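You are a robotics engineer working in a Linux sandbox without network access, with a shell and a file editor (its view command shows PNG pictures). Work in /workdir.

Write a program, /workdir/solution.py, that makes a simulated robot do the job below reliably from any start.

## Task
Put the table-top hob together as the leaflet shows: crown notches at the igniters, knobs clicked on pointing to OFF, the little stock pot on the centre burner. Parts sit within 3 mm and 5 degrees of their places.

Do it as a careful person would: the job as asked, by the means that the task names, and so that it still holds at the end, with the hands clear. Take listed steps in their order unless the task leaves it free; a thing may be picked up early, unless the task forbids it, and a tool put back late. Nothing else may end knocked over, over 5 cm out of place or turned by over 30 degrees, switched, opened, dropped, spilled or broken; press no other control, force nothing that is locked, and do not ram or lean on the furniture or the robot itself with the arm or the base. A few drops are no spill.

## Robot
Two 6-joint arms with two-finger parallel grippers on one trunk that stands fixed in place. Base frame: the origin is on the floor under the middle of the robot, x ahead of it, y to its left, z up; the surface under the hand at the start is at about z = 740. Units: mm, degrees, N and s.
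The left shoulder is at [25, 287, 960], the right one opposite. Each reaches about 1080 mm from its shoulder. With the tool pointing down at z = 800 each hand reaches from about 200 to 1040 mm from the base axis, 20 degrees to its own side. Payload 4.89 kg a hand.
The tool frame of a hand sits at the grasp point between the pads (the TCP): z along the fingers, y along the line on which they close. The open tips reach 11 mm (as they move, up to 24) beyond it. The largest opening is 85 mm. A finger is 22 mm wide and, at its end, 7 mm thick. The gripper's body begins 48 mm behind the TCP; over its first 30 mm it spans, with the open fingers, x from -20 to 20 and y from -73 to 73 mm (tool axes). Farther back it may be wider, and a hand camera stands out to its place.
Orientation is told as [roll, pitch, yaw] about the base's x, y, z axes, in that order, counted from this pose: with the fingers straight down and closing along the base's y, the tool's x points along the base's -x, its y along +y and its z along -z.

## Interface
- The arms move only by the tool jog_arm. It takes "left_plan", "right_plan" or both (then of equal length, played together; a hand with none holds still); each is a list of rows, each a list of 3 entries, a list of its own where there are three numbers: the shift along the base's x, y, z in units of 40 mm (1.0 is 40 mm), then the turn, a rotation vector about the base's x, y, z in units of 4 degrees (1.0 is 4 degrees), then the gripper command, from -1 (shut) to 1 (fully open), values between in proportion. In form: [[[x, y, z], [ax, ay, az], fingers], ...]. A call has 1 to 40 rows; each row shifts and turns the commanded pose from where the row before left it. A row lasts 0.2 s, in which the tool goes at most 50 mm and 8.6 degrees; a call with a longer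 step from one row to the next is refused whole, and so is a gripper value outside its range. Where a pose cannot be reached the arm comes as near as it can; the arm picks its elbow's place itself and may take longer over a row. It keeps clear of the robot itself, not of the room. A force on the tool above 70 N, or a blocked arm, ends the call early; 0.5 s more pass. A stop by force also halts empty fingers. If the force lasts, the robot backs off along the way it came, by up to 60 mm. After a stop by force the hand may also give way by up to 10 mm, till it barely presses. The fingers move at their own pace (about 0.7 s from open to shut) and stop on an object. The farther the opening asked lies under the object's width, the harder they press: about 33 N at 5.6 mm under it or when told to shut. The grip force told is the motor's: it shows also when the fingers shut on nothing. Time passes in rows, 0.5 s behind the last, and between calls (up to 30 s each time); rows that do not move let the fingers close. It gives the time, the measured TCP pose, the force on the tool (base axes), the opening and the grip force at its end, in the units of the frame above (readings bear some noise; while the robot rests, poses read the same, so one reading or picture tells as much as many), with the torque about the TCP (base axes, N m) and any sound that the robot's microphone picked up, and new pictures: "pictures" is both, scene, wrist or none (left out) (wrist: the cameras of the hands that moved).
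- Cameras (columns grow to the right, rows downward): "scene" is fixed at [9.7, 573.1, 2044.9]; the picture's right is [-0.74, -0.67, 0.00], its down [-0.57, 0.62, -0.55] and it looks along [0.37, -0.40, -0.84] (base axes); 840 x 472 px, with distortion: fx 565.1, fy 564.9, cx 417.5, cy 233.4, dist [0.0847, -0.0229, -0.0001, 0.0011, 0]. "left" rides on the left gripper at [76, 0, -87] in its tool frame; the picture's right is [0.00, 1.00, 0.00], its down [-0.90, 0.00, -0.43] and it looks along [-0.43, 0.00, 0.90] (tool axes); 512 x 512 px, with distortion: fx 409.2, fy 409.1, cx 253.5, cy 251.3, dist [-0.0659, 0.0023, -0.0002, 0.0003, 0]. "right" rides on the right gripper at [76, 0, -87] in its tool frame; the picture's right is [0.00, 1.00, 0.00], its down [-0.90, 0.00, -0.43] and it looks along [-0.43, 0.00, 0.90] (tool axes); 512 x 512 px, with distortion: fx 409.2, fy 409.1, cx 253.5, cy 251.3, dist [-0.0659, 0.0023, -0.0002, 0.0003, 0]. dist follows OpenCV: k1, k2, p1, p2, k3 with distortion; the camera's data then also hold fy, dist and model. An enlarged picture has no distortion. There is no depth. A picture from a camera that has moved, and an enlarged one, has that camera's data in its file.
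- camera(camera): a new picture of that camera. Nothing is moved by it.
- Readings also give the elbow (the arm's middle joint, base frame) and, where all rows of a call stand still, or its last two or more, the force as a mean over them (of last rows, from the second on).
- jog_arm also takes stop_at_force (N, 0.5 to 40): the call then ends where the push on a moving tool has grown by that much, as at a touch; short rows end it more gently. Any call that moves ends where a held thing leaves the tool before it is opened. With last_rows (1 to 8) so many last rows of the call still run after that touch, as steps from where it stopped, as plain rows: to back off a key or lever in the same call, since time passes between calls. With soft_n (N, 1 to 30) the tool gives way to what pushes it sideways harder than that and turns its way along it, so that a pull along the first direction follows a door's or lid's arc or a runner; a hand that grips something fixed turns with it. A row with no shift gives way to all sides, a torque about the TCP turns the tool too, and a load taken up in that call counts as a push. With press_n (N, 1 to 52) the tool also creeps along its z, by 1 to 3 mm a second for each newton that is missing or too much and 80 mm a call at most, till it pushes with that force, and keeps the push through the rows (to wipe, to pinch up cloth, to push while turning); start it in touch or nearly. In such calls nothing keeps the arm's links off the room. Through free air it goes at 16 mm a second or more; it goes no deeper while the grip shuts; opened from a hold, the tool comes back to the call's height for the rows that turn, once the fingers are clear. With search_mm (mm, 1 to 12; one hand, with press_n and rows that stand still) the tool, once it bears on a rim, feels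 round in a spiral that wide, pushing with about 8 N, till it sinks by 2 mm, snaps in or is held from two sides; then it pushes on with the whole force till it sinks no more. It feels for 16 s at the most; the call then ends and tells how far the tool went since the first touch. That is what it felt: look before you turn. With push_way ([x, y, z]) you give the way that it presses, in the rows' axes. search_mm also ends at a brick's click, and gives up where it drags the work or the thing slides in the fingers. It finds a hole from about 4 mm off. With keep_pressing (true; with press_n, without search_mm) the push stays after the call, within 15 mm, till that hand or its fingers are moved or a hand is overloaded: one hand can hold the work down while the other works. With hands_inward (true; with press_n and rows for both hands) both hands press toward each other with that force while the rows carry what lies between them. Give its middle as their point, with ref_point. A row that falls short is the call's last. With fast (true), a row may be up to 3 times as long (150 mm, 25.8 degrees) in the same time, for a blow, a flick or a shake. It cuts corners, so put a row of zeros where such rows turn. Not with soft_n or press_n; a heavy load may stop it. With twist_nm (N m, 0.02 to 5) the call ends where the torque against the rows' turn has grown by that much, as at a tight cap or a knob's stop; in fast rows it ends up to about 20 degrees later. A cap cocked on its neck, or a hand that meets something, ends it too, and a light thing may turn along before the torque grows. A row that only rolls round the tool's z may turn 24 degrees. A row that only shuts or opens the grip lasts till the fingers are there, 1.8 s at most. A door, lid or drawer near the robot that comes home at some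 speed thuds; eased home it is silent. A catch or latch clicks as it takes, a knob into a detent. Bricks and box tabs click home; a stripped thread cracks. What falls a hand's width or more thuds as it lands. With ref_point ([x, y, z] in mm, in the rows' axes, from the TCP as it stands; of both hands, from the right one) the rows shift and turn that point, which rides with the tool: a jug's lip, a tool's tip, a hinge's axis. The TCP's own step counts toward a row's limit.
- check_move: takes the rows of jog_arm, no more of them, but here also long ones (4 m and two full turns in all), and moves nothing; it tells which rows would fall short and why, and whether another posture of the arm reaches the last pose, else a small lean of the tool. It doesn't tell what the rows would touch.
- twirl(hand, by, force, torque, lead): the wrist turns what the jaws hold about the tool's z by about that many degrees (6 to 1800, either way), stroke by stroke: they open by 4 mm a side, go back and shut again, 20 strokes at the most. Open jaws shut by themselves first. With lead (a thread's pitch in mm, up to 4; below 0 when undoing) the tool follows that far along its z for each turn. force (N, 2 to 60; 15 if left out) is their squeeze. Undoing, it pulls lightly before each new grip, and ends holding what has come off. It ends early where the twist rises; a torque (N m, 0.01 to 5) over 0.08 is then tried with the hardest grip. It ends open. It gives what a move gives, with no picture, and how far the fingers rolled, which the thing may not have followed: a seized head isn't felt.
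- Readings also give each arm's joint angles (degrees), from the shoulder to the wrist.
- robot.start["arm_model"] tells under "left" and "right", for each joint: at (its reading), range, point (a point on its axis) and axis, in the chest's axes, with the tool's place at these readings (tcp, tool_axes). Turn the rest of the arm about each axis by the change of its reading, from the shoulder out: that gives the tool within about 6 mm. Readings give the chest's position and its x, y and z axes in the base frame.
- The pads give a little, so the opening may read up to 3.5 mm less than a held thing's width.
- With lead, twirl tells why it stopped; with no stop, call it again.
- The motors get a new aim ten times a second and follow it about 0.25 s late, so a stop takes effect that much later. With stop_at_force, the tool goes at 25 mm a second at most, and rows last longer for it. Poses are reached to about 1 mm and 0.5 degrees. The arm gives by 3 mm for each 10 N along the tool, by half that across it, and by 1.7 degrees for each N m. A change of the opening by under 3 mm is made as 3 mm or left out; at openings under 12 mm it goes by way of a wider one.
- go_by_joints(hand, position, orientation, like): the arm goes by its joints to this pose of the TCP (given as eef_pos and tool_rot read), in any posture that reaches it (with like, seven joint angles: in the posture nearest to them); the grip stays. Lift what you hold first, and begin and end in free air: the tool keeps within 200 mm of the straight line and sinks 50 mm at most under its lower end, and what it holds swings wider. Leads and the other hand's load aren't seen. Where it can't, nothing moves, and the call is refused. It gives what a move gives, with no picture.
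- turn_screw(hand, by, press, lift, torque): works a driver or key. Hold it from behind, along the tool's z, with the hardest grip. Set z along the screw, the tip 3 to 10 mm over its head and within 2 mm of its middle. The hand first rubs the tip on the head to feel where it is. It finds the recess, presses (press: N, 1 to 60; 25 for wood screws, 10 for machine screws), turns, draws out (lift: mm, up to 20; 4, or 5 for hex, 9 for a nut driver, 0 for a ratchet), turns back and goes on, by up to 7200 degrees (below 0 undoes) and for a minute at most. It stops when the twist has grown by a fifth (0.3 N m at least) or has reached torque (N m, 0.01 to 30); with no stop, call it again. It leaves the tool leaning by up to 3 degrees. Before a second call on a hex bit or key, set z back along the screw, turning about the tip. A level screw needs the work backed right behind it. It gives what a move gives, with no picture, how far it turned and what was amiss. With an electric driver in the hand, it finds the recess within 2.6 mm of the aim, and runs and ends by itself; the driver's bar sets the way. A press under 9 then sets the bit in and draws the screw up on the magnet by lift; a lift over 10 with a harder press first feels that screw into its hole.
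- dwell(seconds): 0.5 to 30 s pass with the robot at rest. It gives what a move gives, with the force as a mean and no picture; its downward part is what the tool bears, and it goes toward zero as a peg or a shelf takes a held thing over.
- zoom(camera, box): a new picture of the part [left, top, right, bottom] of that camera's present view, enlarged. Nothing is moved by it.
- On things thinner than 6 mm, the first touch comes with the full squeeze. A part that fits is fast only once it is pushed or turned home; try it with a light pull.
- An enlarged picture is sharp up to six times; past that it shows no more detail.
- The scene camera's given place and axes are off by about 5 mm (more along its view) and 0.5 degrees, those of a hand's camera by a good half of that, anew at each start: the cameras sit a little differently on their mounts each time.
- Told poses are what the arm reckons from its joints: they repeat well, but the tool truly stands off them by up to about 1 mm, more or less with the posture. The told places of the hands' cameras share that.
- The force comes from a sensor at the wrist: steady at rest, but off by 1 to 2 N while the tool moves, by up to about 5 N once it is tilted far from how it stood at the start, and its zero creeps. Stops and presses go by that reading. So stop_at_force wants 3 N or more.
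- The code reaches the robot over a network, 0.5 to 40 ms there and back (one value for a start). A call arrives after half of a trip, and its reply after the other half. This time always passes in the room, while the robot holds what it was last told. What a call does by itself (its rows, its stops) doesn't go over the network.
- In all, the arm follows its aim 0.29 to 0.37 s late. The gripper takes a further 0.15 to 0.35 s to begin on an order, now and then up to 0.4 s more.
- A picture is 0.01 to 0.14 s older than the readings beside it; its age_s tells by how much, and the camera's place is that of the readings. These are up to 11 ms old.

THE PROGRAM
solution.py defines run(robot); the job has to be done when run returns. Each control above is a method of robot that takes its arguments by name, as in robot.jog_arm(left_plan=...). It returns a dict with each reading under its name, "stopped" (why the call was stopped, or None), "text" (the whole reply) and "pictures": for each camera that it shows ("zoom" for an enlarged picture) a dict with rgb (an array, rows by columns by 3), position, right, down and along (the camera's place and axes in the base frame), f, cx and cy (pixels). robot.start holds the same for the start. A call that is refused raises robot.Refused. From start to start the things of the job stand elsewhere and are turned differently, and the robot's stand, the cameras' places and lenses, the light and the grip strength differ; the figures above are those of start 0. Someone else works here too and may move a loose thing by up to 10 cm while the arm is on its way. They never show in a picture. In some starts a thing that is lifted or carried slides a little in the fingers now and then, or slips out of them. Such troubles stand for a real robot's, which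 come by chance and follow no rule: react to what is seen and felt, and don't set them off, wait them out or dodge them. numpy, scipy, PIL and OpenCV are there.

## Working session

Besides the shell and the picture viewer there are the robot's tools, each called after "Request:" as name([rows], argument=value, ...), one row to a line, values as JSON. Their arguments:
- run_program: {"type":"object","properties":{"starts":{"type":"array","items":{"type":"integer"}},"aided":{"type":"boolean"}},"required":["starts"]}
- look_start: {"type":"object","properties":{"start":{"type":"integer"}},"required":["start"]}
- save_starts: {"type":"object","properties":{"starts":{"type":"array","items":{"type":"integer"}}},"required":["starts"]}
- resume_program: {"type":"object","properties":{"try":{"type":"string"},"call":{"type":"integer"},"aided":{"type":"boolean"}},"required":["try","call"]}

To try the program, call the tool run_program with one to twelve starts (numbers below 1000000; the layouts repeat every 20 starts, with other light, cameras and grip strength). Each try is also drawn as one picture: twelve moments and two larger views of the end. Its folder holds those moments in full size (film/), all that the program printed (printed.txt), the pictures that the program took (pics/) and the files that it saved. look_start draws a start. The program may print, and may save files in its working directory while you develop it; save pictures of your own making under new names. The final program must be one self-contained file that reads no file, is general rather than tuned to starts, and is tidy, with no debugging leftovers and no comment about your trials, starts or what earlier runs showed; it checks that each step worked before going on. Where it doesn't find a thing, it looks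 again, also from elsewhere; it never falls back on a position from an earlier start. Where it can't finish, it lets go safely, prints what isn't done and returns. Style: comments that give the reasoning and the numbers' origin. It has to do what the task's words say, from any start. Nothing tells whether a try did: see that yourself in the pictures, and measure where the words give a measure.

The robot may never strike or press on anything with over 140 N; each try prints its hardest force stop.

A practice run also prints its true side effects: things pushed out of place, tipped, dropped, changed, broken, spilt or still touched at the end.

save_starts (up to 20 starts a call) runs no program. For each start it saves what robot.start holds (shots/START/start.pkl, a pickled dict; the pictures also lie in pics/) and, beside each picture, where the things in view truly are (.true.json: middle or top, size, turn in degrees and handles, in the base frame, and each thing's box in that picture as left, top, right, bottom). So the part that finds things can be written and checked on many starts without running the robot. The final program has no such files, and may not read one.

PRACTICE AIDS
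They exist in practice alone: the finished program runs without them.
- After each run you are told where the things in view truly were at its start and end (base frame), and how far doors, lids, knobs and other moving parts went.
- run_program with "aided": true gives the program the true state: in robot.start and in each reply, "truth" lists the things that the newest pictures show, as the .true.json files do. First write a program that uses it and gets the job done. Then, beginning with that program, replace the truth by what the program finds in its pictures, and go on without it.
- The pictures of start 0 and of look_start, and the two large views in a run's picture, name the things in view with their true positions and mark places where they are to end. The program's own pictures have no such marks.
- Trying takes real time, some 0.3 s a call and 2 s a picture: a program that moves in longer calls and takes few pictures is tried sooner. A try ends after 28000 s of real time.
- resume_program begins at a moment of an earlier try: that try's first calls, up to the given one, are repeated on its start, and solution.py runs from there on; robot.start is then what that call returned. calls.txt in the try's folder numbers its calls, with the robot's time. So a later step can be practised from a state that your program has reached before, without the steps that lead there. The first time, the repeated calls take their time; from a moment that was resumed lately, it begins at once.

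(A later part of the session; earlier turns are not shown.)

```bash
cd /workdir && cat src/a_geom.py src/b_parts.py
```

```text
import collections
import contextlib
import copy
import functools

import cv2
import numpy as np
from scipy.spatial.transform import Rotation

# ---------------------------------------------------------------- poses (4 x 4 matrices)


def pose(at=(0, 0, 0), yaw=0.0, pitch=0.0, roll=0.0):
    out = np.eye(4)
    out[:3, :3] = Rotation.from_euler("xyz", [roll, pitch, yaw], degrees=True).as_matrix()
    out[:3, 3] = at
    return out


def nudge(change):
    """The pose for a shift (mm) and a rotation vector (degrees), six numbers in all."""
    out = np.eye(4)
    out[:3, :3] = Rotation.from_rotvec(change[3:], degrees=True).as_matrix()
    out[:3, 3] = change[:3]
    return out


def shifted(where, by):
    """The pose moved along the base's axes."""
    return pose(by) @ where


def inverse(where):
    return np.linalg.inv(where)


def apply(where, points):
    return np.asarray(points, float) @ where[:3, :3].T + where[:3, 3]


def turn_between(start, end):
    return Rotation.from_matrix(end[:3, :3] @ start[:3, :3].T).as_rotvec(degrees=True)


def yaw_of(where):
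    return np.degrees(np.arctan2(where[1, 0] - where[0, 1], where[0, 0] + where[1, 1]))


def tilt_of(where):
    return np.degrees(np.arccos(np.clip(where[2, 2], -1, 1)))


def wrap(angle, period=360.0):
    return (angle + period / 2) % period - period / 2


def apart(a, b):
    """Level distance between two poses."""
    return float(np.hypot(*(a[:2, 3] - b[:2, 3])))


def grid(*axes):
    return np.stack(np.meshgrid(*axes, indexing="ij"), -1).reshape(-1, len(axes)).astype(float)


def span(reach, step):
    """Values from -reach to reach with zero among them."""
    count = int(round(reach / step))
    return np.arange(-count, count + 1) * step


# ---------------------------------------------------------------- shapes


class Shape:
    """A rigid thing: points on its sharp edges, solids that hide them, and the room it takes."""

    def __init__(self):
        self.points = np.zeros((0, 3))
        self.tangents = np.zeros((0, 3))
        self.solids = []  # functions that tell which points lie inside
        self.columns = []  # functions that tell how far points lie beside or over the thing
        self.radius = self.top = 0.0
        self.key = None  # the few edges that tell which way a nearly round thing is turned

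    def edge(self, points, tangents):
        self.points = np.vstack([self.points, points])
        self.tangents = np.vstack([self.tangents, np.broadcast_to(tangents, np.shape(points))])
        return self

    def line(self, start, end, step=3.0):
        start, way = np.array(start, float), np.subtract(end, start)
        length = np.linalg.norm(way)
        count = max(2, int(length / step))
        return self.edge(start + np.outer((np.arange(count) + 0.5) / count, way), way / length)

    def circle(self, radius, z, at=(0, 0), gap=0.0):
        """A level circle, left open by gap mm to either side of the +x direction."""
        count = int(np.clip(4 * radius, 32, 140))
        angle = (np.arange(count) + 0.5) * 2 * np.pi / count
        angle = angle[(np.cos(angle) < 0) | (radius * np.abs(np.sin(angle)) >= gap)]
        cos, sin, zero = np.cos(angle), np.sin(angle), 0 * angle
        return self.edge(np.c_[at[0] + radius * cos, at[1] + radius * sin, z + zero],
                         np.c_[-sin, cos, zero])

    def body(self, inside, column, radius, top):
        self.solids.append(inside)
        self.columns.append(column)
        self.radius, self.top = max(self.radius, radius), max(self.top, top)
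        return self

    def lathe(self, outline, at=(0, 0)):
        """A turned solid with this (radius, height) outline."""
        outline = np.array(outline, float)
        mask = np.zeros(np.ceil(outline.max(0)[::-1] * 5).astype(int) + 2, np.uint8)
        cv2.fillPoly(mask, [np.round(outline * 5).astype(np.int32)], 1)
        mask = cv2.erode(mask, np.ones((3, 3), np.uint8))
        ends = np.stack([outline, np.roll(outline, 1, 0)])
        inner, (outer, top) = ends[..., 0].min(0), ends.max(0).T

        def radius_of(points):
            return np.hypot(points[..., 0] - at[0], points[..., 1] - at[1])

        def inside(points):
            row = np.clip(np.round(points[..., 2] * 5), -1, mask.shape[0] - 1).astype(int)
            col = np.minimum(np.round(radius_of(points) * 5), mask.shape[1] - 1).astype(int)
            return mask[row, col] > 0

        def column(points):
            radius = radius_of(points)[:, None]
            return np.maximum(np.maximum(inner - radius, radius - outer), points[:, 2:] - top).min(1)

        return self.body(inside, column, np.hypot(*at) + outer.max(), top.max())

    def block(self, corner, other):
        low, high = np.minimum(corner, other), np.maximum(corner, other)
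        return self.body(lambda p: ((p > low + 0.2) & (p < high - 0.2)).all(-1),
                         lambda p: np.maximum((low - p)[:, :2].max(1), (p - high).max(1)),
                         np.hypot(*np.maximum(-low, high)[:2]), high[2])

    def slab(self, corners, top):
        """A flat convex solid with these corners, listed anticlockwise."""
        sides = np.roll(corners, -1, 0) - corners
        normals = sides[:, ::-1] * [1, -1] / np.linalg.norm(sides, axis=1, keepdims=True)

        def column(points):
            beside = (points[..., :2] @ normals.T - (normals * corners).sum(1)).max(-1)
            return np.maximum(beside, points[..., 2] - top)

        return self.body(lambda p: column(p) < -0.2, column, np.hypot(*corners.T).max(), top)

    def add(self, other, where=np.eye(4), edges=True):
        """Takes in another shape that stands upright at the given pose."""
        if edges:
            self.edge(apply(where, other.points), other.tangents @ where[:3, :3].T)
        back = inverse(where)
        for inside, column in zip(other.solids, other.columns):
            self.body(lambda p, test=inside: test(apply(back, p)),
                      lambda p, test=column: test(apply(back, p)),
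                      other.radius + np.hypot(*where[:2, 3]), other.top + where[2, 3])
        return self

    def only(self, keep):
        """The same shape with some of its edge points."""
        other = copy.copy(self)
        other.points, other.tangents = self.points[keep], self.tangents[keep]
        return other

    def thinned(self, most):
        return self.only(np.linspace(0, len(self.points) - 1, min(most, len(self.points))).astype(int))

    def keyed(self, first):
        self.key = self.only(slice(first, None))
        return self

    def seen_from(self, eye):
        """Which edge points have a free line of sight to the eye (given in the shape's frame)."""
        ways = eye - self.points
        ways /= np.linalg.norm(ways, axis=1, keepdims=True)
        rise = self.top - min(self.points[:, 2].min(), 0)
        steps = np.arange(0.6, 1.0 + rise / max(np.median(ways[:, 2]), 0.4), 0.8)
        rays = self.points[:, None] + ways[:, None] * steps[:, None]
        free = np.ones(len(ways), bool)
        for inside in self.solids:
            free[free] = ~inside(rays[free]).any(1)
        return free

    def gaps(self, points, most=30.0):
        """How far each point is from the thing. The hand comes from above, so overhangs count as solid."""
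        gaps = np.full(len(points), most)
        near = np.flatnonzero((np.hypot(points[:, 0], points[:, 1]) < self.radius + most)
                              & (points[:, 2] < self.top + most))
        for column in self.columns if len(near) else ():
            gaps[near] = np.minimum(gaps[near], column(points[near]))
        return gaps


# ---------------------------------------------------------------- the kit
# All sizes are mm, measured in enlarged hand-camera pictures. A part's frame lies in the middle of
# its foot, with z up and x toward its notch or pointer. The hob's frame lies on its plate at the
# centre burner, with x toward the igniters and y toward the small burner.

TABLE = 740.0
TRAY = 9.0  # the felt lies this far over the table
PLATE = 63.0  # and the hob's plate this far
PITCH = 167.0  # from burner to burner, and from spindle to spindle
PANEL = -145.0  # x of the spindles
NOTCH = 5.3  # half the width of a crown's notch


def cup(radius, bore, height, at=(0, 0)):
    """A burner's cup: a tube with a 4 x 3 mm cone at its foot and a 1 mm lead-in."""
    rims = [(radius + 4, 0), (radius, 3.1), (radius, height), (bore + 1, height), (bore, height - 1)]
    shape = Shape().lathe(rims + [(bore, 0)], at)
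    for r, z in rims:
        shape.circle(r, z, at)
    return shape


def collar():
    """The black collar with the spindle on it."""
    rims = [(11.95, 0), (11.95, 7.8), (11, 8.8), (2, 19)]
    shape = Shape().lathe([(0, 0)] + rims[:3] + [(3, 8.8), (3, 17.5), (2, 19), (0, 19)])
    for r, z in rims:
        shape.circle(r, z)
    return shape


def bar(shape, corner, other, lower_edges=True, step=4.0):
    """Adds a level bar and its long edges."""
    (x0, y0, z0), (x1, y1, z1) = corner, other
    for z in (z0, z1) if lower_edges else (z1,):
        if abs(x1 - x0) > abs(y1 - y0):
            shape.line((x0, y0, z), (x1, y0, z), step).line((x0, y1, z), (x1, y1, z), step)
        else:
            shape.line((x0, y0, z), (x0, y1, z), step).line((x1, y0, z), (x1, y1, z), step)
    return shape.block(corner, other)


CUPS = {"small": (19, 14, 10, (0, PITCH)), "medium": (24, 19, 10, (0, -PITCH)),
        "big": (45, 40, 10, (0, 0)), "inner": (14, 9, 15, (0, 0))}
RAILS = [((-105, -250, 0), (-101.3, 250, 6)), ((101, -250, 0), (112, 250, 6))] + [
    ((-101, side * inner, 0), (101, side * outer, 6))
    for side in (-1, 1) for inner, outer in ((91, 94.8), (238.6, 250))]
SPINDLES = [pose((PANEL, side * PITCH, 0)) for side in (1, 0, -1)]


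def hob_shape():
    shape = Shape().block((-177.5, -250, -PLATE), (112, 250, 0))
    for name, (radius, _, _, (x, y)) in CUPS.items():
        shape.add(cup(*CUPS[name]))
        if name != "inner":
            shape.lathe([(0, 0), (2.5, 0), (2.5, 18.5), (0, 18.5)], (x + radius + 6, y))  # the igniter
    for where in SPINDLES:
        shape.add(collar(), where)
    for rail in RAILS:
        bar(shape, *rail, step=10.0)
    return shape.line((-177.5, -245, 0), (-177.5, 245, 0), 8.0)


def pocket(y):
    """The rails round the grate whose middle is at this y, and the collar before them."""
    shape = Shape().add(collar(), SPINDLES[1])
    for corner, other in RAILS:
        bar(shape, np.subtract(corner, (0, y, 0)), np.subtract(other, (0, y, 0)), step=2.0)
    return shape.only(np.abs(shape.points[:, 1]) < 100)


def leaflet_shape():
    """The room to leave for the leaflet, which leans back by 30 degrees behind the grates."""
    shape = Shape()
    for rise in range(0, 300, 50):
        shape.block((365 + 0.55 * rise, -260, -PLATE), (600, 260, rise + 50 - PLATE))
    return shape


def crown_shape(spigot, bore, head, skirt=None, recess=None):
    """A 19 mm high crown: 6 mm of spigot, then the skirt with its notch, then the head."""
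    mouth = recess or bore
    outer = [(skirt, 5.8), (skirt, 8), (head, 9.2)] if skirt else [(head, 6)]
    top = [(head - 0.15, 18.8), (mouth + 1, 19), (mouth, 18)]
    floor = [(recess, 10), (bore, 10)] if recess else []
    shape = Shape().lathe([(bore, 0), (spigot, 0), (spigot, 6)] + outer + top + floor)
    for r, z in outer:
        shape.circle(r, z, gap=NOTCH + 0.5 if skirt else 0)
    for r, z in top + floor[1:] + [(bore, 0)]:
        shape.circle(r, z)
    first = len(shape.points)
    for y in (-NOTCH, NOTCH) if skirt else ():
        shape.line((np.sqrt(head**2 - y**2) + 0.7, y, 9), (np.sqrt(skirt**2 - y**2) - 0.3, y, 8), 0.4)
    return shape.keyed(first) if skirt else shape


def cover_shape(radius, spigot, hole=0.0):
    """A cover: 6 mm of spigot under a slightly domed disc."""
    rims = [(radius - 0.15, 5.9), (radius, 10.7)] + ([(hole, 10.9), (hole, 0.4)] if hole else [])
    shape = Shape().lathe([(hole, 0), (spigot, 0), (spigot, 6)] + rims[:2] + [(hole, 11.2)])
    for r, z in rims:
        shape.circle(r, z)
    return shape


def bezel_shape():
    """No edge at the foot: the wall mirrors whatever it stands on."""
    rims = [(22.5, 5.8), (21, 8), (12.45, 8), (12.45, 0.9)]
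    shape = Shape().lathe([(22.5, 0)] + rims)
    for r, z in rims:
        shape.circle(r, z)
    return shape


def knob_shape():
    """A ribbed drum under a blade, whose +x half bears the dark pointer."""
    rims = [(18, 1), (18, 13), (15, 18)]
    shape = Shape().lathe([(0, 0), (17, 0)] + rims + [(0, 18)]).block((-17, -5, 17), (17, 5, 30))
    for r, z in rims:
        shape.circle(r, z)
    for angle in np.arange(16) * 22.5:
        rib = pose(yaw=angle)
        shape.edge(apply(rib, [(19, 0, 13)]), rib[:3, 1])
    for side in (-1, 1):
        shape.line((-15, side * 5, 29), (15, side * 5, 29), 1.5)
        shape.line((side * 16.9, -4, 29), (side * 16.9, 4, 29), 1.0)
        shape.line((-13, side * 5, 18), (13, side * 5, 18), 2.0)
    mark = [(1, -1.8, 30.5), (15.3, -1.8, 30.5), (15.3, 1.8, 30.5), (1, 1.8, 30.5)]
    first = len(shape.points)
    for start, end in zip(mark, mark[1:] + mark[:1]):
        shape.line(start, end, 0.7)
    return shape.keyed(first)


def grate_bars(half, tip):
    """The frame's four bars and the four raised fingers, as pairs of corners."""
    frame, fingers = [], []
    for s in (-1, 1):
        frame += [((-98.7, s * (half - 7.3), 13.5), (98.7, s * (half - 0.2), 22.4)),
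                  ((s * 91.5, 7.3 - half, 13.5), (s * 98.7, half - 7.3, 22.4))]
        fingers += [((s * tip, -3.1, 38), (s * 93.7, 3.1, 44.5)),
                    ((-3.1, s * tip, 38), (3.1, s * (half - 4.8), 44.5))]
    return frame, fingers


def grate_shape(half, tip, ringed):
    shape = Shape()
    frame, fingers = grate_bars(half, tip)
    for corners in frame:
        bar(shape, *corners)
    for corners in fingers:
        bar(shape, *corners, lower_edges=False, step=2.5)
    for s in (-tip, tip):
        shape.line((s, -2, 44.5), (s, 2, 44.5), 1.0).line((-2, s, 44.5), (2, s, 44.5), 1.0)
    for s in (-1, 1):  # the posts under the fingers
        shape.block((s * 86, -3.1, 22), (s * 98.3, 3.1, 39))
        shape.block((-3.1, s * (half - 13), 22), (3.1, s * (half - 0.5), 39))
    if ringed:
        rims = [(66.2, 32.8), (72.3, 32.8), (72.3, 41.1), (66.2, 41.1)]
        shape.lathe(rims)
        for r, z in rims:
            shape.circle(r, z)
    return shape


def pot_shape():
    """Edges only at the rim, the floor and the handles: the wall mirrors the room."""
    rims = [(74.8, 3.4), (78.7, 124.8), (73.4, 121.9), (72, 4)]
    shape = Shape().lathe([(0, 0), (72, 0), (74.7, 3.4), (74.7, 120), (78.6, 124.8), (77, 126),
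                           (73.4, 121.9), (73.4, 4), (0, 2)])
    for r, z in rims:
        shape.circle(r, z)
    first = len(shape.points)
    for side in (-1, 1):
        shape.block((-16, side * 103, 108), (16, side * 109, 114))
        for x in (-28, 28):
            shape.block((x - 3, side * 72, 101), (x + 3, side * 98, 107))
        for edge in (-3.4, 3.4):
            shape.line((-13, side * 106 + edge, 111), (13, side * 106 + edge, 111), 1.5)
            for x in (-28, 28):
                shape.line((x + edge, side * 80, 103), (x + edge, side * 93, 104.5), 1.5)
    return shape.keyed(first)


# Where fingers take a part: it is width thick between them, with their tips at one of the spots,
# which may be swung round its axis by each of the yaws. A second best hold has a cost.
Hold = collections.namedtuple("Hold", "width spots yaws cost", defaults=(range(0, 360, 15), 0))


class Kind:
    """A sort of part.

    period is the turn after which it looks the same (0 for any). Its colour shows from above on the
    circle skin (radius, height), and the circles in sole show only when it has fallen over. Then it
    is taken with the hold on_side or on_head.
    """

    def __init__(self, name, shape, period, holds, colour=None, skin=None, sole=(), on_side=None, on_head=None):
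        self.name, self.shape, self.period, self.colour = name, shape, period, colour
        self.holds, self.on_side, self.on_head = holds, on_side, on_head
        self.skin = Shape().circle(*skin).points if skin else None
        self.large = shape.radius > 80
        self.fallen = Shape().add(shape)
        for circle in sole:
            self.fallen.circle(*circle)

    def outline(self, where):
        return self.fallen if toppled(where) else self.shape


def toppled(where):
    return tilt_of(where) > 50


def across(width, z, **more):
    return Hold(width, [(0, 0, z)], **more)


def by_wall(width, radius, z, **more):
    return Hold(width, [(0, radius, z), (0, -radius, z)], **more)


def crown(name, spigot, bore, head, skirt, recess, hold):
    """Upside down it is taken by the spigot, since the skirt is in the way of the head."""
    on_head = across(2 * spigot, 5) if recess else by_wall(spigot - bore, (spigot + bore) / 2, 5)
    return Kind(name, crown_shape(spigot, bore, head, skirt, recess), 360, [hold], "brass",
                ((head + (recess or bore) + 1) / 2, 19), [(spigot, 0), (spigot, 6)], on_head=on_head)


def cover(name, radius, spigot, *holds, hole=0.0):
    on_head = holds[0]._replace(spots=[(x, y, 11) for x, y, _ in holds[0].spots])
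    return Kind(name, cover_shape(radius, spigot, hole), 0, holds, "black", (radius - (9 if hole else 5), 11),
                [(spigot, 0), (spigot, 5.8)], on_head=on_head)


# The tips stay 2 mm over a crown's skirt. On the inner crown and the two middle covers they stay
# high, so that the fingers clear what is already there.
BIG_CROWN = crown("big crown", 39, 34, 49, 56, None, by_wall(16, 41, 11.5))
MEDIUM_CROWN = crown("medium crown", 18, 14.5, 26.9, 32.5, 21, across(53.6, 11.5))
SMALL_CROWN = crown("small crown", 13, 9.5, 21.9, 29, 16, across(43.6, 11.5))
INNER_CROWN = Kind("inner crown", crown_shape(8, 4.5, 16.5, recess=11), 0, [across(33.2, 10.5)], "brass",
                   (14, 19), [(8, 0), (8, 6)], across(33.2, 6), across(33.2, 17))
RING_COVER = cover("ring cover", 51, 33, by_wall(22, 40, 5.8), hole=30)
INNER_COVER = cover("inner cover", 19, 10, across(38, 6))
MEDIUM_COVER = cover("medium cover", 29, 20, across(57.6, 2), across(57.6, 6, cost=8))
SMALL_COVER = cover("small cover", 24, 15, across(48, 2), across(48, 6, cost=8))
# A grate is taken by the two ends of a raised finger: its weight then can't turn it in the grip.
CENTRE_GRATE = Kind("centre grate", grate_shape(89, 37.4, True), 180,
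                    [by_wall(60.8, 67.8, 30.5, yaws=(90, 270)), by_wall(51.1, 63, 30.5, yaws=(0, 180), cost=12)])
SIDE_GRATE = Kind("side grate", grate_shape(70, 34.3, False), 180,
                  [by_wall(63.7, 66.2, 30.5, yaws=(90, 270)), by_wall(35.2, 51.9, 30.5, yaws=(0, 180), cost=12)])
BEZEL = Kind("bezel", bezel_shape(), 0, [across(45.4, 1.2), across(45.4, 3, cost=8)], "steel", (17, 8),
             [(22.5, 0), (13.3, 0)], on_head=across(45.4, 7))
KNOB = Kind("knob", knob_shape(), 360, [across(10, 19.5, yaws=(0, 180)), across(34, 19.5, yaws=(90, 270), cost=8)],
            "brass", (12, 20), [(17, 0), (3.2, 0)], on_side=across(37.5, 2))
POT = Kind("pot", pot_shape(), 180,
           [by_wall(6.5, 71.5, 93, yaws=[side + swing for side in (90, 270) for swing in range(-40, 41, 20)])])


class Seat:
    """Where a part belongs on the hob, and the landmark under it that shows the exact spot."""

    def __init__(self, name, kind, x, y, z, *landmarks):
        self.name, self.kind, self.at = name, kind, pose((x, y, z))
        self.landmark = Shape() if landmarks else None
        for shape, height in landmarks:
            self.landmark.add(shape, pose((0, 0, height - z)))
        self.thing = None


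def seats():
    """In the leaflet's order. A spigot sinks 6 mm into the cup or crown under it."""
    crowns, covers = [], []
    for size, crown, cover in (("big", BIG_CROWN, RING_COVER), ("inner", INNER_CROWN, INNER_COVER),
                               ("medium", MEDIUM_CROWN, MEDIUM_COVER), ("small", SMALL_CROWN, SMALL_COVER)):
        radius, bore, height, (x, y) = CUPS[size]
        crowns.append(Seat(crown.name, crown, x, y, height - 6, (cup(radius, bore, height), 0)))
        covers.append(Seat(cover.name, cover, x, y, height + 7, (crown.shape, height - 6)))
    sides = (("left", PITCH), ("middle", 0), ("right", -PITCH))
    return (crowns + covers
            + [Seat(side + " grate", SIDE_GRATE if y else CENTRE_GRATE, 0, y, 0, (pocket(y), 0))
               for side, y in sides]
            + [Seat(side + " bezel", BEZEL, PANEL, y, 0, (collar(), 0)) for side, y in sides]
            + [Seat(side + " knob", KNOB, PANEL, y, 9, (collar(), 0), (BEZEL.shape, 0)) for side, y in sides]
            + [Seat("pot", POT, 0, 0, 45)])
```

```bash
cd /workdir && cat src/c_vision.py src/d_arm.py src/e_find.py
```

```text
# ---------------------------------------------------------------- seeing


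class View:
    """An enlarged (so undistorted) picture, with the camera's corrected pose."""

    def __init__(self, picture, mount):
        self.rgb = picture["rgb"].astype(np.float32)
        self.size = np.array(self.rgb.shape[1::-1])
        self.f, self.centre = picture["f"], np.array([picture["cx"], picture["cy"]])
        self.told = np.eye(4)
        axes = np.column_stack([picture[key] for key in ("right", "down", "along")])
        self.told[:3, :3] = Rotation.from_matrix(axes).as_matrix()
        self.told[:3, 3] = picture["position"]
        self.pose = self.told @ mount
        self.smooth = cv2.GaussianBlur(self.rgb, (0, 0), 0.9)
        self.blocked = np.zeros(self.rgb.shape[:2], np.uint8)
        self.maps = {}

    def project(self, points, camera=None):
        local = apply(inverse(self.pose if camera is None else camera), points)
        return self.f * local[..., :2] / np.maximum(local[..., 2:], 1.0) + self.centre

    def on_level(self, pixels, z):
        """The points at height z that these pixels show."""
        rays = np.c_[(pixels - self.centre) / self.f, np.ones(len(pixels))] @ self.pose[:3, :3].T
        return self.pose[:3, 3] + rays * (z - self.pose[2, 3]) / np.minimum(rays[:, 2:], -0.1)

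    def scale(self, point):
        """Pixels per mm at that point."""
        return self.f / max(apply(inverse(self.pose), point)[2], 1.0)

    def cover(self, points):
        """Marks the outline of these points as hidden, with 3 pixels to spare."""
        hull = cv2.convexHull(np.clip(self.project(points), -9999, 9999).astype(np.int32))
        cv2.fillConvexPoly(self.blocked, hull, 1)
        cv2.polylines(self.blocked, [hull], True, 1, 7)

    def discount(self, shape, where):
        """Marks the edges of a known thing as hidden, so that they can't pass for another's."""
        _, pixels, normals = self.edges_of(shape, where)
        scale = self.scale(where[:3, 3])
        along = normals[:, ::-1] * [1, -1] * 5 * scale  # its points are up to 10 mm apart
        strokes = np.round(np.stack([pixels - along, pixels + along], 1)).astype(np.int32)
        cv2.polylines(self.blocked, list(strokes), False, 1, int(np.clip(2 * scale, 3, 9)))

    def frames(self, pixels):
        return ((pixels > 3) & (pixels < self.size - 4)).all(-1)

    def shows(self, pixels):
        inside = self.frames(pixels)
        col, row = np.moveaxis(np.where(inside[..., None], pixels, 0).astype(int), -1, 0)
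        return inside & (self.blocked[row, col] == 0)

    def sample(self, pixels):
        return cv2.remap(self.smooth, pixels.astype(np.float32), None, cv2.INTER_LINEAR,
                         borderMode=cv2.BORDER_REPLICATE)

    def edges_of(self, shape, where):
        """The shape's edge points that this picture shows: their indices, pixels and normals."""
        pixels = self.project(apply(where, shape.points))
        keep = self.shows(pixels)
        if keep.any():
            keep[keep] = shape.only(keep).seen_from(apply(inverse(where), self.pose[:3, 3]))
        way = self.project(apply(where, shape.points + 0.1 * shape.tangents)) - pixels
        normals = way[:, ::-1] * [1, -1] / (np.linalg.norm(way, axis=1, keepdims=True) + 1e-9)
        return np.flatnonzero(keep), pixels[keep], normals[keep]

    def crossings(self, pixels, normals, reach):
        """Edges met along each normal within reach pixels: offsets and strengths (0 to 1)."""
        offsets = span(reach + 2, 1.0)
        strip = self.sample(pixels[:, None] + normals[:, None] * offsets[:, None])
        slope = np.linalg.norm(strip[:, 2:] - strip[:, :-2], axis=2) / 2
        before, at, after = slope[:, :-2], slope[:, 1:-1], slope[:, 2:]
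        peak = (at > before) & (at >= after)
        fine = 0.5 * (before - after) / np.minimum(before - 2 * at + after, -1e-6)
        # Contrast counts against the brightness there, so that black on dark felt is an edge too.
        contrast = at / (strip[:, 2:-2].mean(2) + 40)
        return offsets[2:-2] + np.clip(fine, -0.5, 0.5), peak * contrast**2 / (contrast**2 + 0.05**2)

    def edge_maps(self, spread):
        """For each of 8 directions, how strong an edge of that direction lies within spread pixels."""
        if spread not in self.maps:
            blur = max(0.9, 0.45 * spread)
            image = np.log(cv2.GaussianBlur(self.rgb, (0, 0), blur) + 25)
            dx = cv2.Sobel(image, cv2.CV_32F, 1, 0) * (blur / 8)
            dy = cv2.Sobel(image, cv2.CV_32F, 0, 1) * (blur / 8)
            cos2, sin2 = (dx * dx - dy * dy).sum(2), (2 * dx * dy).sum(2)
            power = np.hypot(cos2, sin2) + 1e-9
            strength = power / (power + 0.035**2) * (self.blocked == 0)
            disc = cv2.getStructuringElement(cv2.MORPH_ELLIPSE, (2 * spread + 1,) * 2)
            maps = []
            for angle in np.arange(8) * np.pi / 4:
                match = np.maximum(cos2 * np.cos(angle) + sin2 * np.sin(angle), 0) / power
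                maps.append(cv2.dilate(np.round(250 * match**3 * strength).astype(np.uint8), disc))
            self.maps[spread] = np.array(maps)
        return self.maps[spread]


def scan(shape, view, poses, shifts, step, most=70):
    """Edge match (0 to 1) of the shape for each of the poses with each of the shifts."""
    maps = view.edge_maps(int(0.55 * step * view.scale(poses[0][:3, 3])))
    free = np.pad(view.blocked[1:-1, 1:-1] == 0, 1).ravel()
    to_camera = inverse(view.pose)
    moves = (to_camera[:3, :3] @ shifts.T).astype(np.float32)
    some = shape.thinned(2 * most)
    scores = np.zeros((len(poses), len(shifts)), np.float32)
    for score, where in zip(scores, poses):
        seen = some.seen_from(apply(inverse(where), view.pose[:3, 3]))
        points = apply(where, some.points[seen])
        way = view.project(points + some.tangents[seen] @ where[:3, :3].T) - view.project(points)
        bins = np.round(np.arctan2(-way[:, 0], way[:, 1]) * 8 / np.pi).astype(int) % 8
        x, y, depth = apply(to_camera, points).T.astype(np.float32)[..., None] + moves[:, None]
        scale = np.float32(view.f) / depth
        col = np.clip(x * scale + np.float32(view.centre[0] + 0.5), 0, view.size[0] - 1).astype(np.int32)
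        row = np.clip(y * scale + np.float32(view.centre[1] + 0.5), 0, view.size[1] - 1).astype(np.int32)
        index = row * np.int32(view.size[0]) + col
        shown = free[index]
        total = (maps.ravel()[index + bins[:, None] * free.size] * shown).sum(0) / 250
        # What is out of sight doesn't count against a place, as long as half of the shape shows.
        score[:] = total / np.maximum(shown.sum(0), max(0.5 * len(points), 1))
    return scores


def fit(shape, where, views, loose, reach=1.5, mount_loose=(0,) * 6):
    """Pulls the shape's edges onto those in the pictures.

    loose tells how far the pose may give along and about the shape's own axes (mm, degrees), and
    reach how far off its edges may be at first. With mount_loose the camera's place on the hand
    gives too, and the views are corrected. Returns the pose and the share of edges found.
    """
    loose = np.r_[loose, mount_loose].astype(float)
    axes = np.eye(12)[loose > 0]
    hold = np.diag(loose[loose > 0] ** -2)
    start, cameras, change = where, [view.pose for view in views], np.zeros(len(axes))

    def pixels_at(view, camera, points, change):
        full = change @ axes
        return view.project(apply(start @ nudge(full[:6]), points), camera @ nudge(full[6:]))

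    for widths in ((1.0, 0.7, 0.5, 0.35), (0.35, 0.25, 0.15, 0.1, 0.0, 0.0, 0.0)):
        base, sights = change.copy(), []
        for view, camera in zip(views, cameras):
            index, pixels, normals = view.edges_of(shape, where)
            if len(index) < 12:
                continue
            pixel_reach = reach * view.scale(where[:3, 3])
            moved = [pixels_at(view, camera, shape.points[index], base + 0.01 * axis)
                     for axis in np.eye(len(axes))]
            slopes = ((np.array(moved) - pixels) * normals).sum(2).T / 0.01
            found = view.crossings(pixels, normals, 2 * widths[0] * pixel_reach + 3)
            sights.append((slopes, pixel_reach, *found))
        if not sights:
            return start, 0.0
        for width in widths:
            matrix, pull, hits = hold.copy(), -hold @ change, []
            for slopes, pixel_reach, offsets, strengths in sights:
                sigma = max(width * pixel_reach, 0.8)
                misses = offsets - (slopes @ (change - base))[:, None]
                weights = strengths * np.exp(-0.5 * (misses / sigma) ** 2)
                hits.append((strengths * (np.abs(misses) < 1.3)).max(1))
                # The 0.15 lets an edge that isn't there count as missing.
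                weights /= (weights.sum(1, keepdims=True) + 0.15) * sigma**2
                matrix += slopes.T @ (weights.sum(1)[:, None] * slopes)
                pull += slopes.T @ (weights * misses).sum(1)
            change = change + np.linalg.solve(matrix, pull)
        where = start @ nudge((change @ axes)[:6])
        for view, camera in zip(views, cameras):
            view.pose = camera @ nudge((change @ axes)[6:])
    return where, float(np.concatenate(hits).mean())


# ---------------------------------------------------------------- the arms
# A hand's frame lies at the TCP and is the one its tool_rot tells: z runs up the gripper, y along
# the closing line, and the camera stands out toward -x.

LENS = pose((-76, 0, 87), pitch=-25.5) @ pose(yaw=90, roll=180)  # the camera in the hand's frame
FULL = 85.0  # widest opening
STILL = (np.zeros(3), np.zeros(3))


class Hitch(Exception):
    """A step didn't go as it was meant to."""


def tip_depth(opening):
    """How far the tips reach past the TCP: 11 mm when open, and they swing on 57.5 mm links."""
    return np.sqrt(57.5**2 - (opening / 2 - 5.6) ** 2) - 33.2


def hand_boxes(opening):
    """The fingers and the rest of the gripper as boxes (x, y and z ranges)."""
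    half, tip = opening / 2, -tip_depth(opening)
    finger = [((-11, 11), (half, half + 7), (tip, tip + 38)),  # pad
              ((-7.5, 7.5), (half + 7, half + 14), (tip + 7, tip + 40)),  # its back
              ((-15, 15), (half - 1, half + 33), (tip + 38, tip + 62)),  # knuckle
              ((-20, 20), (half, max(half + 33, 62)), (tip + 46, 95))]  # links
    other = [(x, (-y[1], -y[0]), z) for x, y, z in finger]
    body = [((-20, 20), (-45, 45), (48, 150)), ((-38, 54), (-38, 38), (70, 150))]
    return finger + other, body + [((-96, -38), (-15, 15), (68, 110))]  # and the camera


@functools.cache
def hand_points(opening, step):
    """Points on the gripper's surface, step mm apart at the tips and farther apart higher up."""
    points = []
    for box in sum(hand_boxes(opening), []):
        across = step if box[2][0] < 0 else 2.5 * step
        axes = [np.linspace(low, high, 2 + int((high - low) / size))
                for (low, high), size in zip(box, (across, across, 3 * across))]
        block = grid(*axes)
        points.append(block[(np.abs(block[:, :, None] - np.array(box)) < 1e-6).any((1, 2))])
    return np.vstack(points)


def viewpoint(point, distance, yaw, tilt):
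    """The hand's pose that aims its camera at the point, tilted from straight down."""
    return pose(point, yaw, -tilt) @ pose((0, 0, distance), yaw=90, roll=180) @ inverse(LENS)


class Arm:
    """One arm with its camera. Every move is reckoned from the measured pose."""

    def __init__(self, robot, side):
        self.robot, self.side = robot, side
        self.sign = 1 if side == "left" else -1
        self.mount = np.eye(4)  # how the camera sits off its told place
        self.hob = None  # where this arm finds the hob; the two differ by up to a millimetre
        self.order = FULL  # the opening asked for
        self.load = None  # the thing in the fingers
        self.held = None  # its pose in the hand's frame
        self.origin = None  # and the hand's pose when it was taken up
        self.take_in(robot.start)
        model = robot.start["arm_model"][side]
        point, axis = np.array(model["point"]), np.array(model["axis"])
        flat = point - np.outer(point @ axis[1], axis[1])  # the joints in the arm's own plane
        self.base = np.array(robot.start["chest position"]) + point[0]
        self.offset = (point[6] - point[0]) @ axis[1]
        self.links = np.linalg.norm(flat[[3, 4, 6]] - flat[[1, 3, 4]], axis=1)
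        self.hand = np.linalg.norm(model["tcp"] - point[6]) + 100  # 100 mm to the wrist's centre
        self.links[2] = np.linalg.norm(np.cross(point[6] - point[5], axis[6]))

    def take_in(self, reply):
        roll, pitch, yaw = reply[self.side + "_tool_rot"]
        self.at = pose(reply[self.side + "_eef_pos"], yaw, pitch, roll)
        self.opening = reply[self.side + "_grip_width"]
        self.reply = reply
        return reply

    def posture(self, where):
        """For the elbow-up posture: heading of the arm's plane, wrist roll, and spare reach."""
        wrist = where[:3, 3] + self.hand * where[:3, 2] - self.base
        radius = max(np.hypot(*wrist[:2]), abs(self.offset) + 1)
        heading = np.arctan2(wrist[1], wrist[0]) - np.arcsin(self.offset / radius)
        across = np.array([-np.sin(heading), np.cos(heading), 0])
        outward = np.cross(across, where[:3, 2])
        outward /= np.linalg.norm(outward)
        stretch = np.linalg.norm(wrist - self.links[2] * outward - self.offset * across)
        roll = np.arctan2(-outward @ where[:3, 1], outward @ where[:3, 0])
        # Under 170 mm the elbow is folded to its stop; within 330 mm the wrist meets the other shoulder.
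        neighbour = np.hypot(wrist[0], wrist[1] + 2 * self.base[1])
        spare = min(self.links[:2].sum() - stretch, stretch - 170, neighbour - 330)
        return np.degrees(heading), np.degrees(roll), spare

    def reaches(self, where, spare=8.0):
        """The last joint ends at 175 degrees, and a nearly straight elbow moves badly."""
        _, roll, left_over = self.posture(where)
        return abs(roll) < 170 - spare and left_over > spare

    def spin(self, start, end):
        """The turn about the hand's axis between two poses, the way round that the wrist can go."""
        return sum(self.posture(end)[:2]) - sum(self.posture(start)[:2])

    def steps(self, start, end, stride):
        """Poses along a straight line, eased in and out."""
        spin = self.spin(start, end)
        rest = turn_between(start, end @ pose(yaw=-spin))
        way = end[:3, 3] - start[:3, 3]
        rows = max(np.linalg.norm(way) / stride, (abs(spin) + np.linalg.norm(rest)) / 8.0)
        count = int(np.ceil(rows)) + (2 if rows > 1 else 0) or 1
        pace = np.minimum(np.minimum(np.arange(count), np.arange(count)[::-1]) + 1, 3)
        poses = []
        for share in np.cumsum(pace) / pace.sum():
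            where = nudge(np.r_[0, 0, 0, share * rest]) @ start @ pose(yaw=share * spin)
            where[:3, 3] = start[:3, 3] + share * way
            poses.append(where)
        return poses

    def jog(self, rows, **options):
        plan = [[[float(v) / 40 for v in shift], [float(v) / 4 for v in turn],
                 float(np.clip(2 * self.order / FULL - 1, -1, 1))] for shift, turn in rows]
        try:
            return self.take_in(self.robot.jog_arm(**{self.side + "_plan": plan}, pictures="none", **options))
        except self.robot.Refused as refusal:
            raise Hitch(f"the move was refused ({refusal})") from None

    def feel(self, *targets, stride=45.0, **options):
        """Through these poses in turn. Returns why it was stopped, or None."""
        poses = [self.at]
        for target in targets:
            if target is targets[-1] or not np.allclose(target, poses[-1], atol=0.01):
                # A row of rest, since the arm runs 0.3 s behind and would cut the corner.
                poses += self.steps(poses[-1], target, stride) + [target]
        rows = [(b[:3, 3] - a[:3, 3], turn_between(a, b)) for a, b in zip(poses, poses[1:])]
        for first in range(0, len(rows), 40):
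            stopped = self.jog(rows[first:first + 40], **options)["stopped"]
            if stopped:
                return stopped
        return None

    def move(self, *targets, **options):
        """The same where nothing should be in the way. After a press the aim lags, hence two goes."""
        for way in (targets, targets[-1:]):
            stopped = self.feel(*way, **options)
            if stopped:
                raise Hitch(stopped)
            if self.miss(way[-1]) < 4:
                return
        raise Hitch("the hand fell short")

    def miss(self, target):
        return np.linalg.norm(self.at[:3, 3] - target[:3, 3])

    def rise(self, by, **options):
        """Straight up or down, till something stops it."""
        return self.feel(shifted(self.at, (0, 0, by)), **options)

    def grip(self, opening):
        self.order = opening
        self.jog([STILL] * 2)

    def picture(self, point, radius):
        """An enlarged picture that shows radius mm around the point, with the fingers masked."""
        lens = self.robot.start["pictures"][self.side]
        x, y, depth = apply(inverse(self.at @ LENS @ self.mount), point)
        side = lens["rgb"].shape[0]
        half = np.clip(lens["f"] * radius / max(depth, 1.0), side / 12, side / 2)  # sharp to 6 times
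        middle = np.array([lens["cx"], lens["cy"]]) + lens["f"] * np.array([x, y]) / max(depth, 1.0)
        corner = np.round(np.clip(middle - half, 0, side - int(2 * half))).astype(int)
        box = [int(v) for v in (*corner, *(corner + int(2 * half)))]
        view = View(self.robot.zoom(camera=self.side, box=box)["pictures"]["zoom"], self.mount)
        for ranges in hand_boxes(self.opening)[0]:
            view.cover(apply(self.at, grid(*ranges)))
        return view

    def close_up(self, kind, where):
        """At 4 to 5 pixels a millimetre, which is as true as the shapes are."""
        return self.picture(apply(where, (0, 0, kind.shape.top / 2)), max(55, 1.2 * kind.shape.radius))


# ---------------------------------------------------------------- finding the parts


def coloured(rgb, colour):
    """Which pixels could be of that colour. Brass and steel are white where they mirror a lamp."""
    red, green, blue = np.moveaxis(rgb, -1, 0)
    if colour == "felt":
        return (green > 1.08 * red) & (green > 1.15 * blue) & (green > 25)
    warm = red > 0.93 * green
    if colour == "black":
        return warm & (red < 90) & (blue > 0.33 * red)
    if colour == "brass":
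        return warm & (red > 40) & ((blue < 0.42 * red) | (red > 200))
    return warm & (red > 55) & (blue > 0.52 * red)


def colour_share(kind, view, where, shifts=np.zeros((1, 3))):
    """For each shift, the share of the part's top that has the right colour."""
    if kind.colour is None:
        return np.ones(len(shifts))
    pixels = view.project(apply(where, kind.skin[::4]) + shifts[:, None])
    col, row = np.moveaxis(np.clip(pixels + 0.5, 0, view.size - 1).astype(int), -1, 0)
    shown = view.shows(pixels)
    right = coloured(view.smooth, kind.colour)[row, col] & shown
    return (right.sum(1) + 0.5) / (shown.sum(1) + 0.5)


def leanings(least, most, step):
    """Leaning every way by these angles, evenly spread."""
    return [nudge(np.r_[0, 0, 0, pose(yaw=way)[:3, 0] * tilt]) for tilt in np.arange(least, most + 1, step)
            for way in np.linspace(0, 360, 1 + int(320 * np.sin(np.radians(tilt)) / step), endpoint=False)]


def candidates(kind, view, places, step, count, lost):
    """The best few of these places for a part, roughly posed; lost is where it was before it fell."""
    places = places[view.frames(view.project(places))]
    if not len(places):
        return []
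    middle = places.mean(0)
    turn = {KNOB: 30}.get(kind, 4 if kind.large else 360)
    poses = [pose(middle, yaw) for yaw in np.arange(0, 180, turn)]
    shares = colour_share(kind, view, poses[0], places - middle)
    if lost and kind.large:  # it may lean on the hob, but it turns little as it falls
        poses += [pose(middle) @ lean @ pose(yaw=yaw_of(lost.at) + yaw)
                  for lean in leanings(10, 30, 10) for yaw in span(20, 5)]
    if lost and kind.colour == "black":  # a cover's flat underside mirrors the lamps
        shares = np.maximum(shares, 0.8)
    places, shares = places[shares > 0.4], shares[shares > 0.4]
    scores = scan(kind.shape, view, poses, places - middle, step) * shares
    best, found = scores.max(0), []
    while len(found) < count and best.max(initial=0) > 0.25:
        index = best.argmax()
        found.append(shifted(poses[scores[:, index].argmax()], places[index] - middle))
        best[np.hypot(*(places - places[index])[:, :2].T) < 0.6 * kind.shape.radius] = 0
    return found


def at_depth(kind, rough, views):
    """Slides a guess along the first picture's line of sight till the second picture agrees."""
    ray = apply(rough, (0, 0, kind.shape.top / 2)) - views[0].pose[:3, 3]
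    shifts = np.outer(span(40, 2), ray / np.linalg.norm(ray))[:, None] + grid(span(4, 2), span(4, 2), [0])
    shifts = shifts.reshape(-1, 3)
    return shifted(rough, shifts[sum(scan(kind.shape, view, [rough], shifts, 3) for view in views).argmax()])


def refine(kind, rough, views, slack, leans):
    """The pose of a part whose middle is within slack mm of rough's, and that has one of the leans to it."""
    middle = pose((0, 0, kind.shape.top / 2))
    shape = kind.outline(rough @ leans[0])
    step = np.clip(slack / 3, 1.0 / views[0].scale(rough[:3, 3]), 2.5)
    shifts = grid(span(slack, step), span(slack, step), span(slack, 1.5 * step))
    yaws = span(5, 1.25) if kind.large else np.arange(0, 180, 15) if kind is KNOB else [0]
    poses = [rough @ middle @ lean @ pose(yaw=yaw) @ inverse(middle) for lean in leans for yaw in yaws]
    scores = sum(scan(shape, view, poses, shifts, step) for view in views)
    best = scores.max(1)
    tries = []
    for index in {best[:len(yaws)].argmax(), *np.argsort(-best)[:1 + min(len(leans) // 10, 5)]}:
        where = shifted(poses[index], shifts[scores[index].argmax()])
        give = 2 if kind.large else 4
        loose = (step, step, step, give, give, give if kind.period else 0)
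        tries.append(fit(shape, where, views, loose, max(step, 1.5)))
    # Most parts lie flat, so a lean has to show in the edges.
    where, support = max(tries, key=lambda tried: tried[1] - 0.002 * min(tilt_of(tried[0]), 30))
    if toppled(where):
        return where, support
    if kind.shape.key:
        poses = [where @ pose(yaw=yaw) for yaw in np.arange(0, 360, 100 / kind.shape.radius / 2)]
        scores = sum(scan(kind.shape.key, view, poses, np.zeros((1, 3)), 0.8) for view in views)
        where, support = fit(kind.shape, poses[scores.argmax()], views, (1, 1, 1, 2, 2, 3), 1.0)
    return where, support * min(1.0, 1.4 * np.mean([colour_share(kind, view, where) for view in views]))


def evidence(kind, views, where, support):
    """How many more edge points are found than chance would give, to weigh poses that show unlike edges."""
    return (support - 0.25) * sum(len(view.edges_of(kind.outline(where), where)[0]) for view in views)


def felt_patches(view):
    """The trays, as far as this picture shows them; their 4 mm rims are taken in."""
    mask = (coloured(view.smooth, "felt") & (view.blocked == 0)).astype(np.uint8)
    mask = cv2.morphologyEx(mask, cv2.MORPH_OPEN, np.ones((5, 5), np.uint8))
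    patches = []
    for contour in cv2.findContours(mask, cv2.RETR_EXTERNAL, cv2.CHAIN_APPROX_SIMPLE)[0]:
        if cv2.contourArea(contour) > 3000:
            corners = view.on_level(contour[:, 0], TABLE + TRAY)[:, None, :2] + grid((-4, 4), (-4, 4))
            hull = cv2.convexHull(corners.reshape(-1, 2).astype(np.float32))
            patches.append(Shape().slab(cv2.approxPolyDP(hull, 1.0, True)[:, 0], TABLE + TRAY + 1))
    return patches
```

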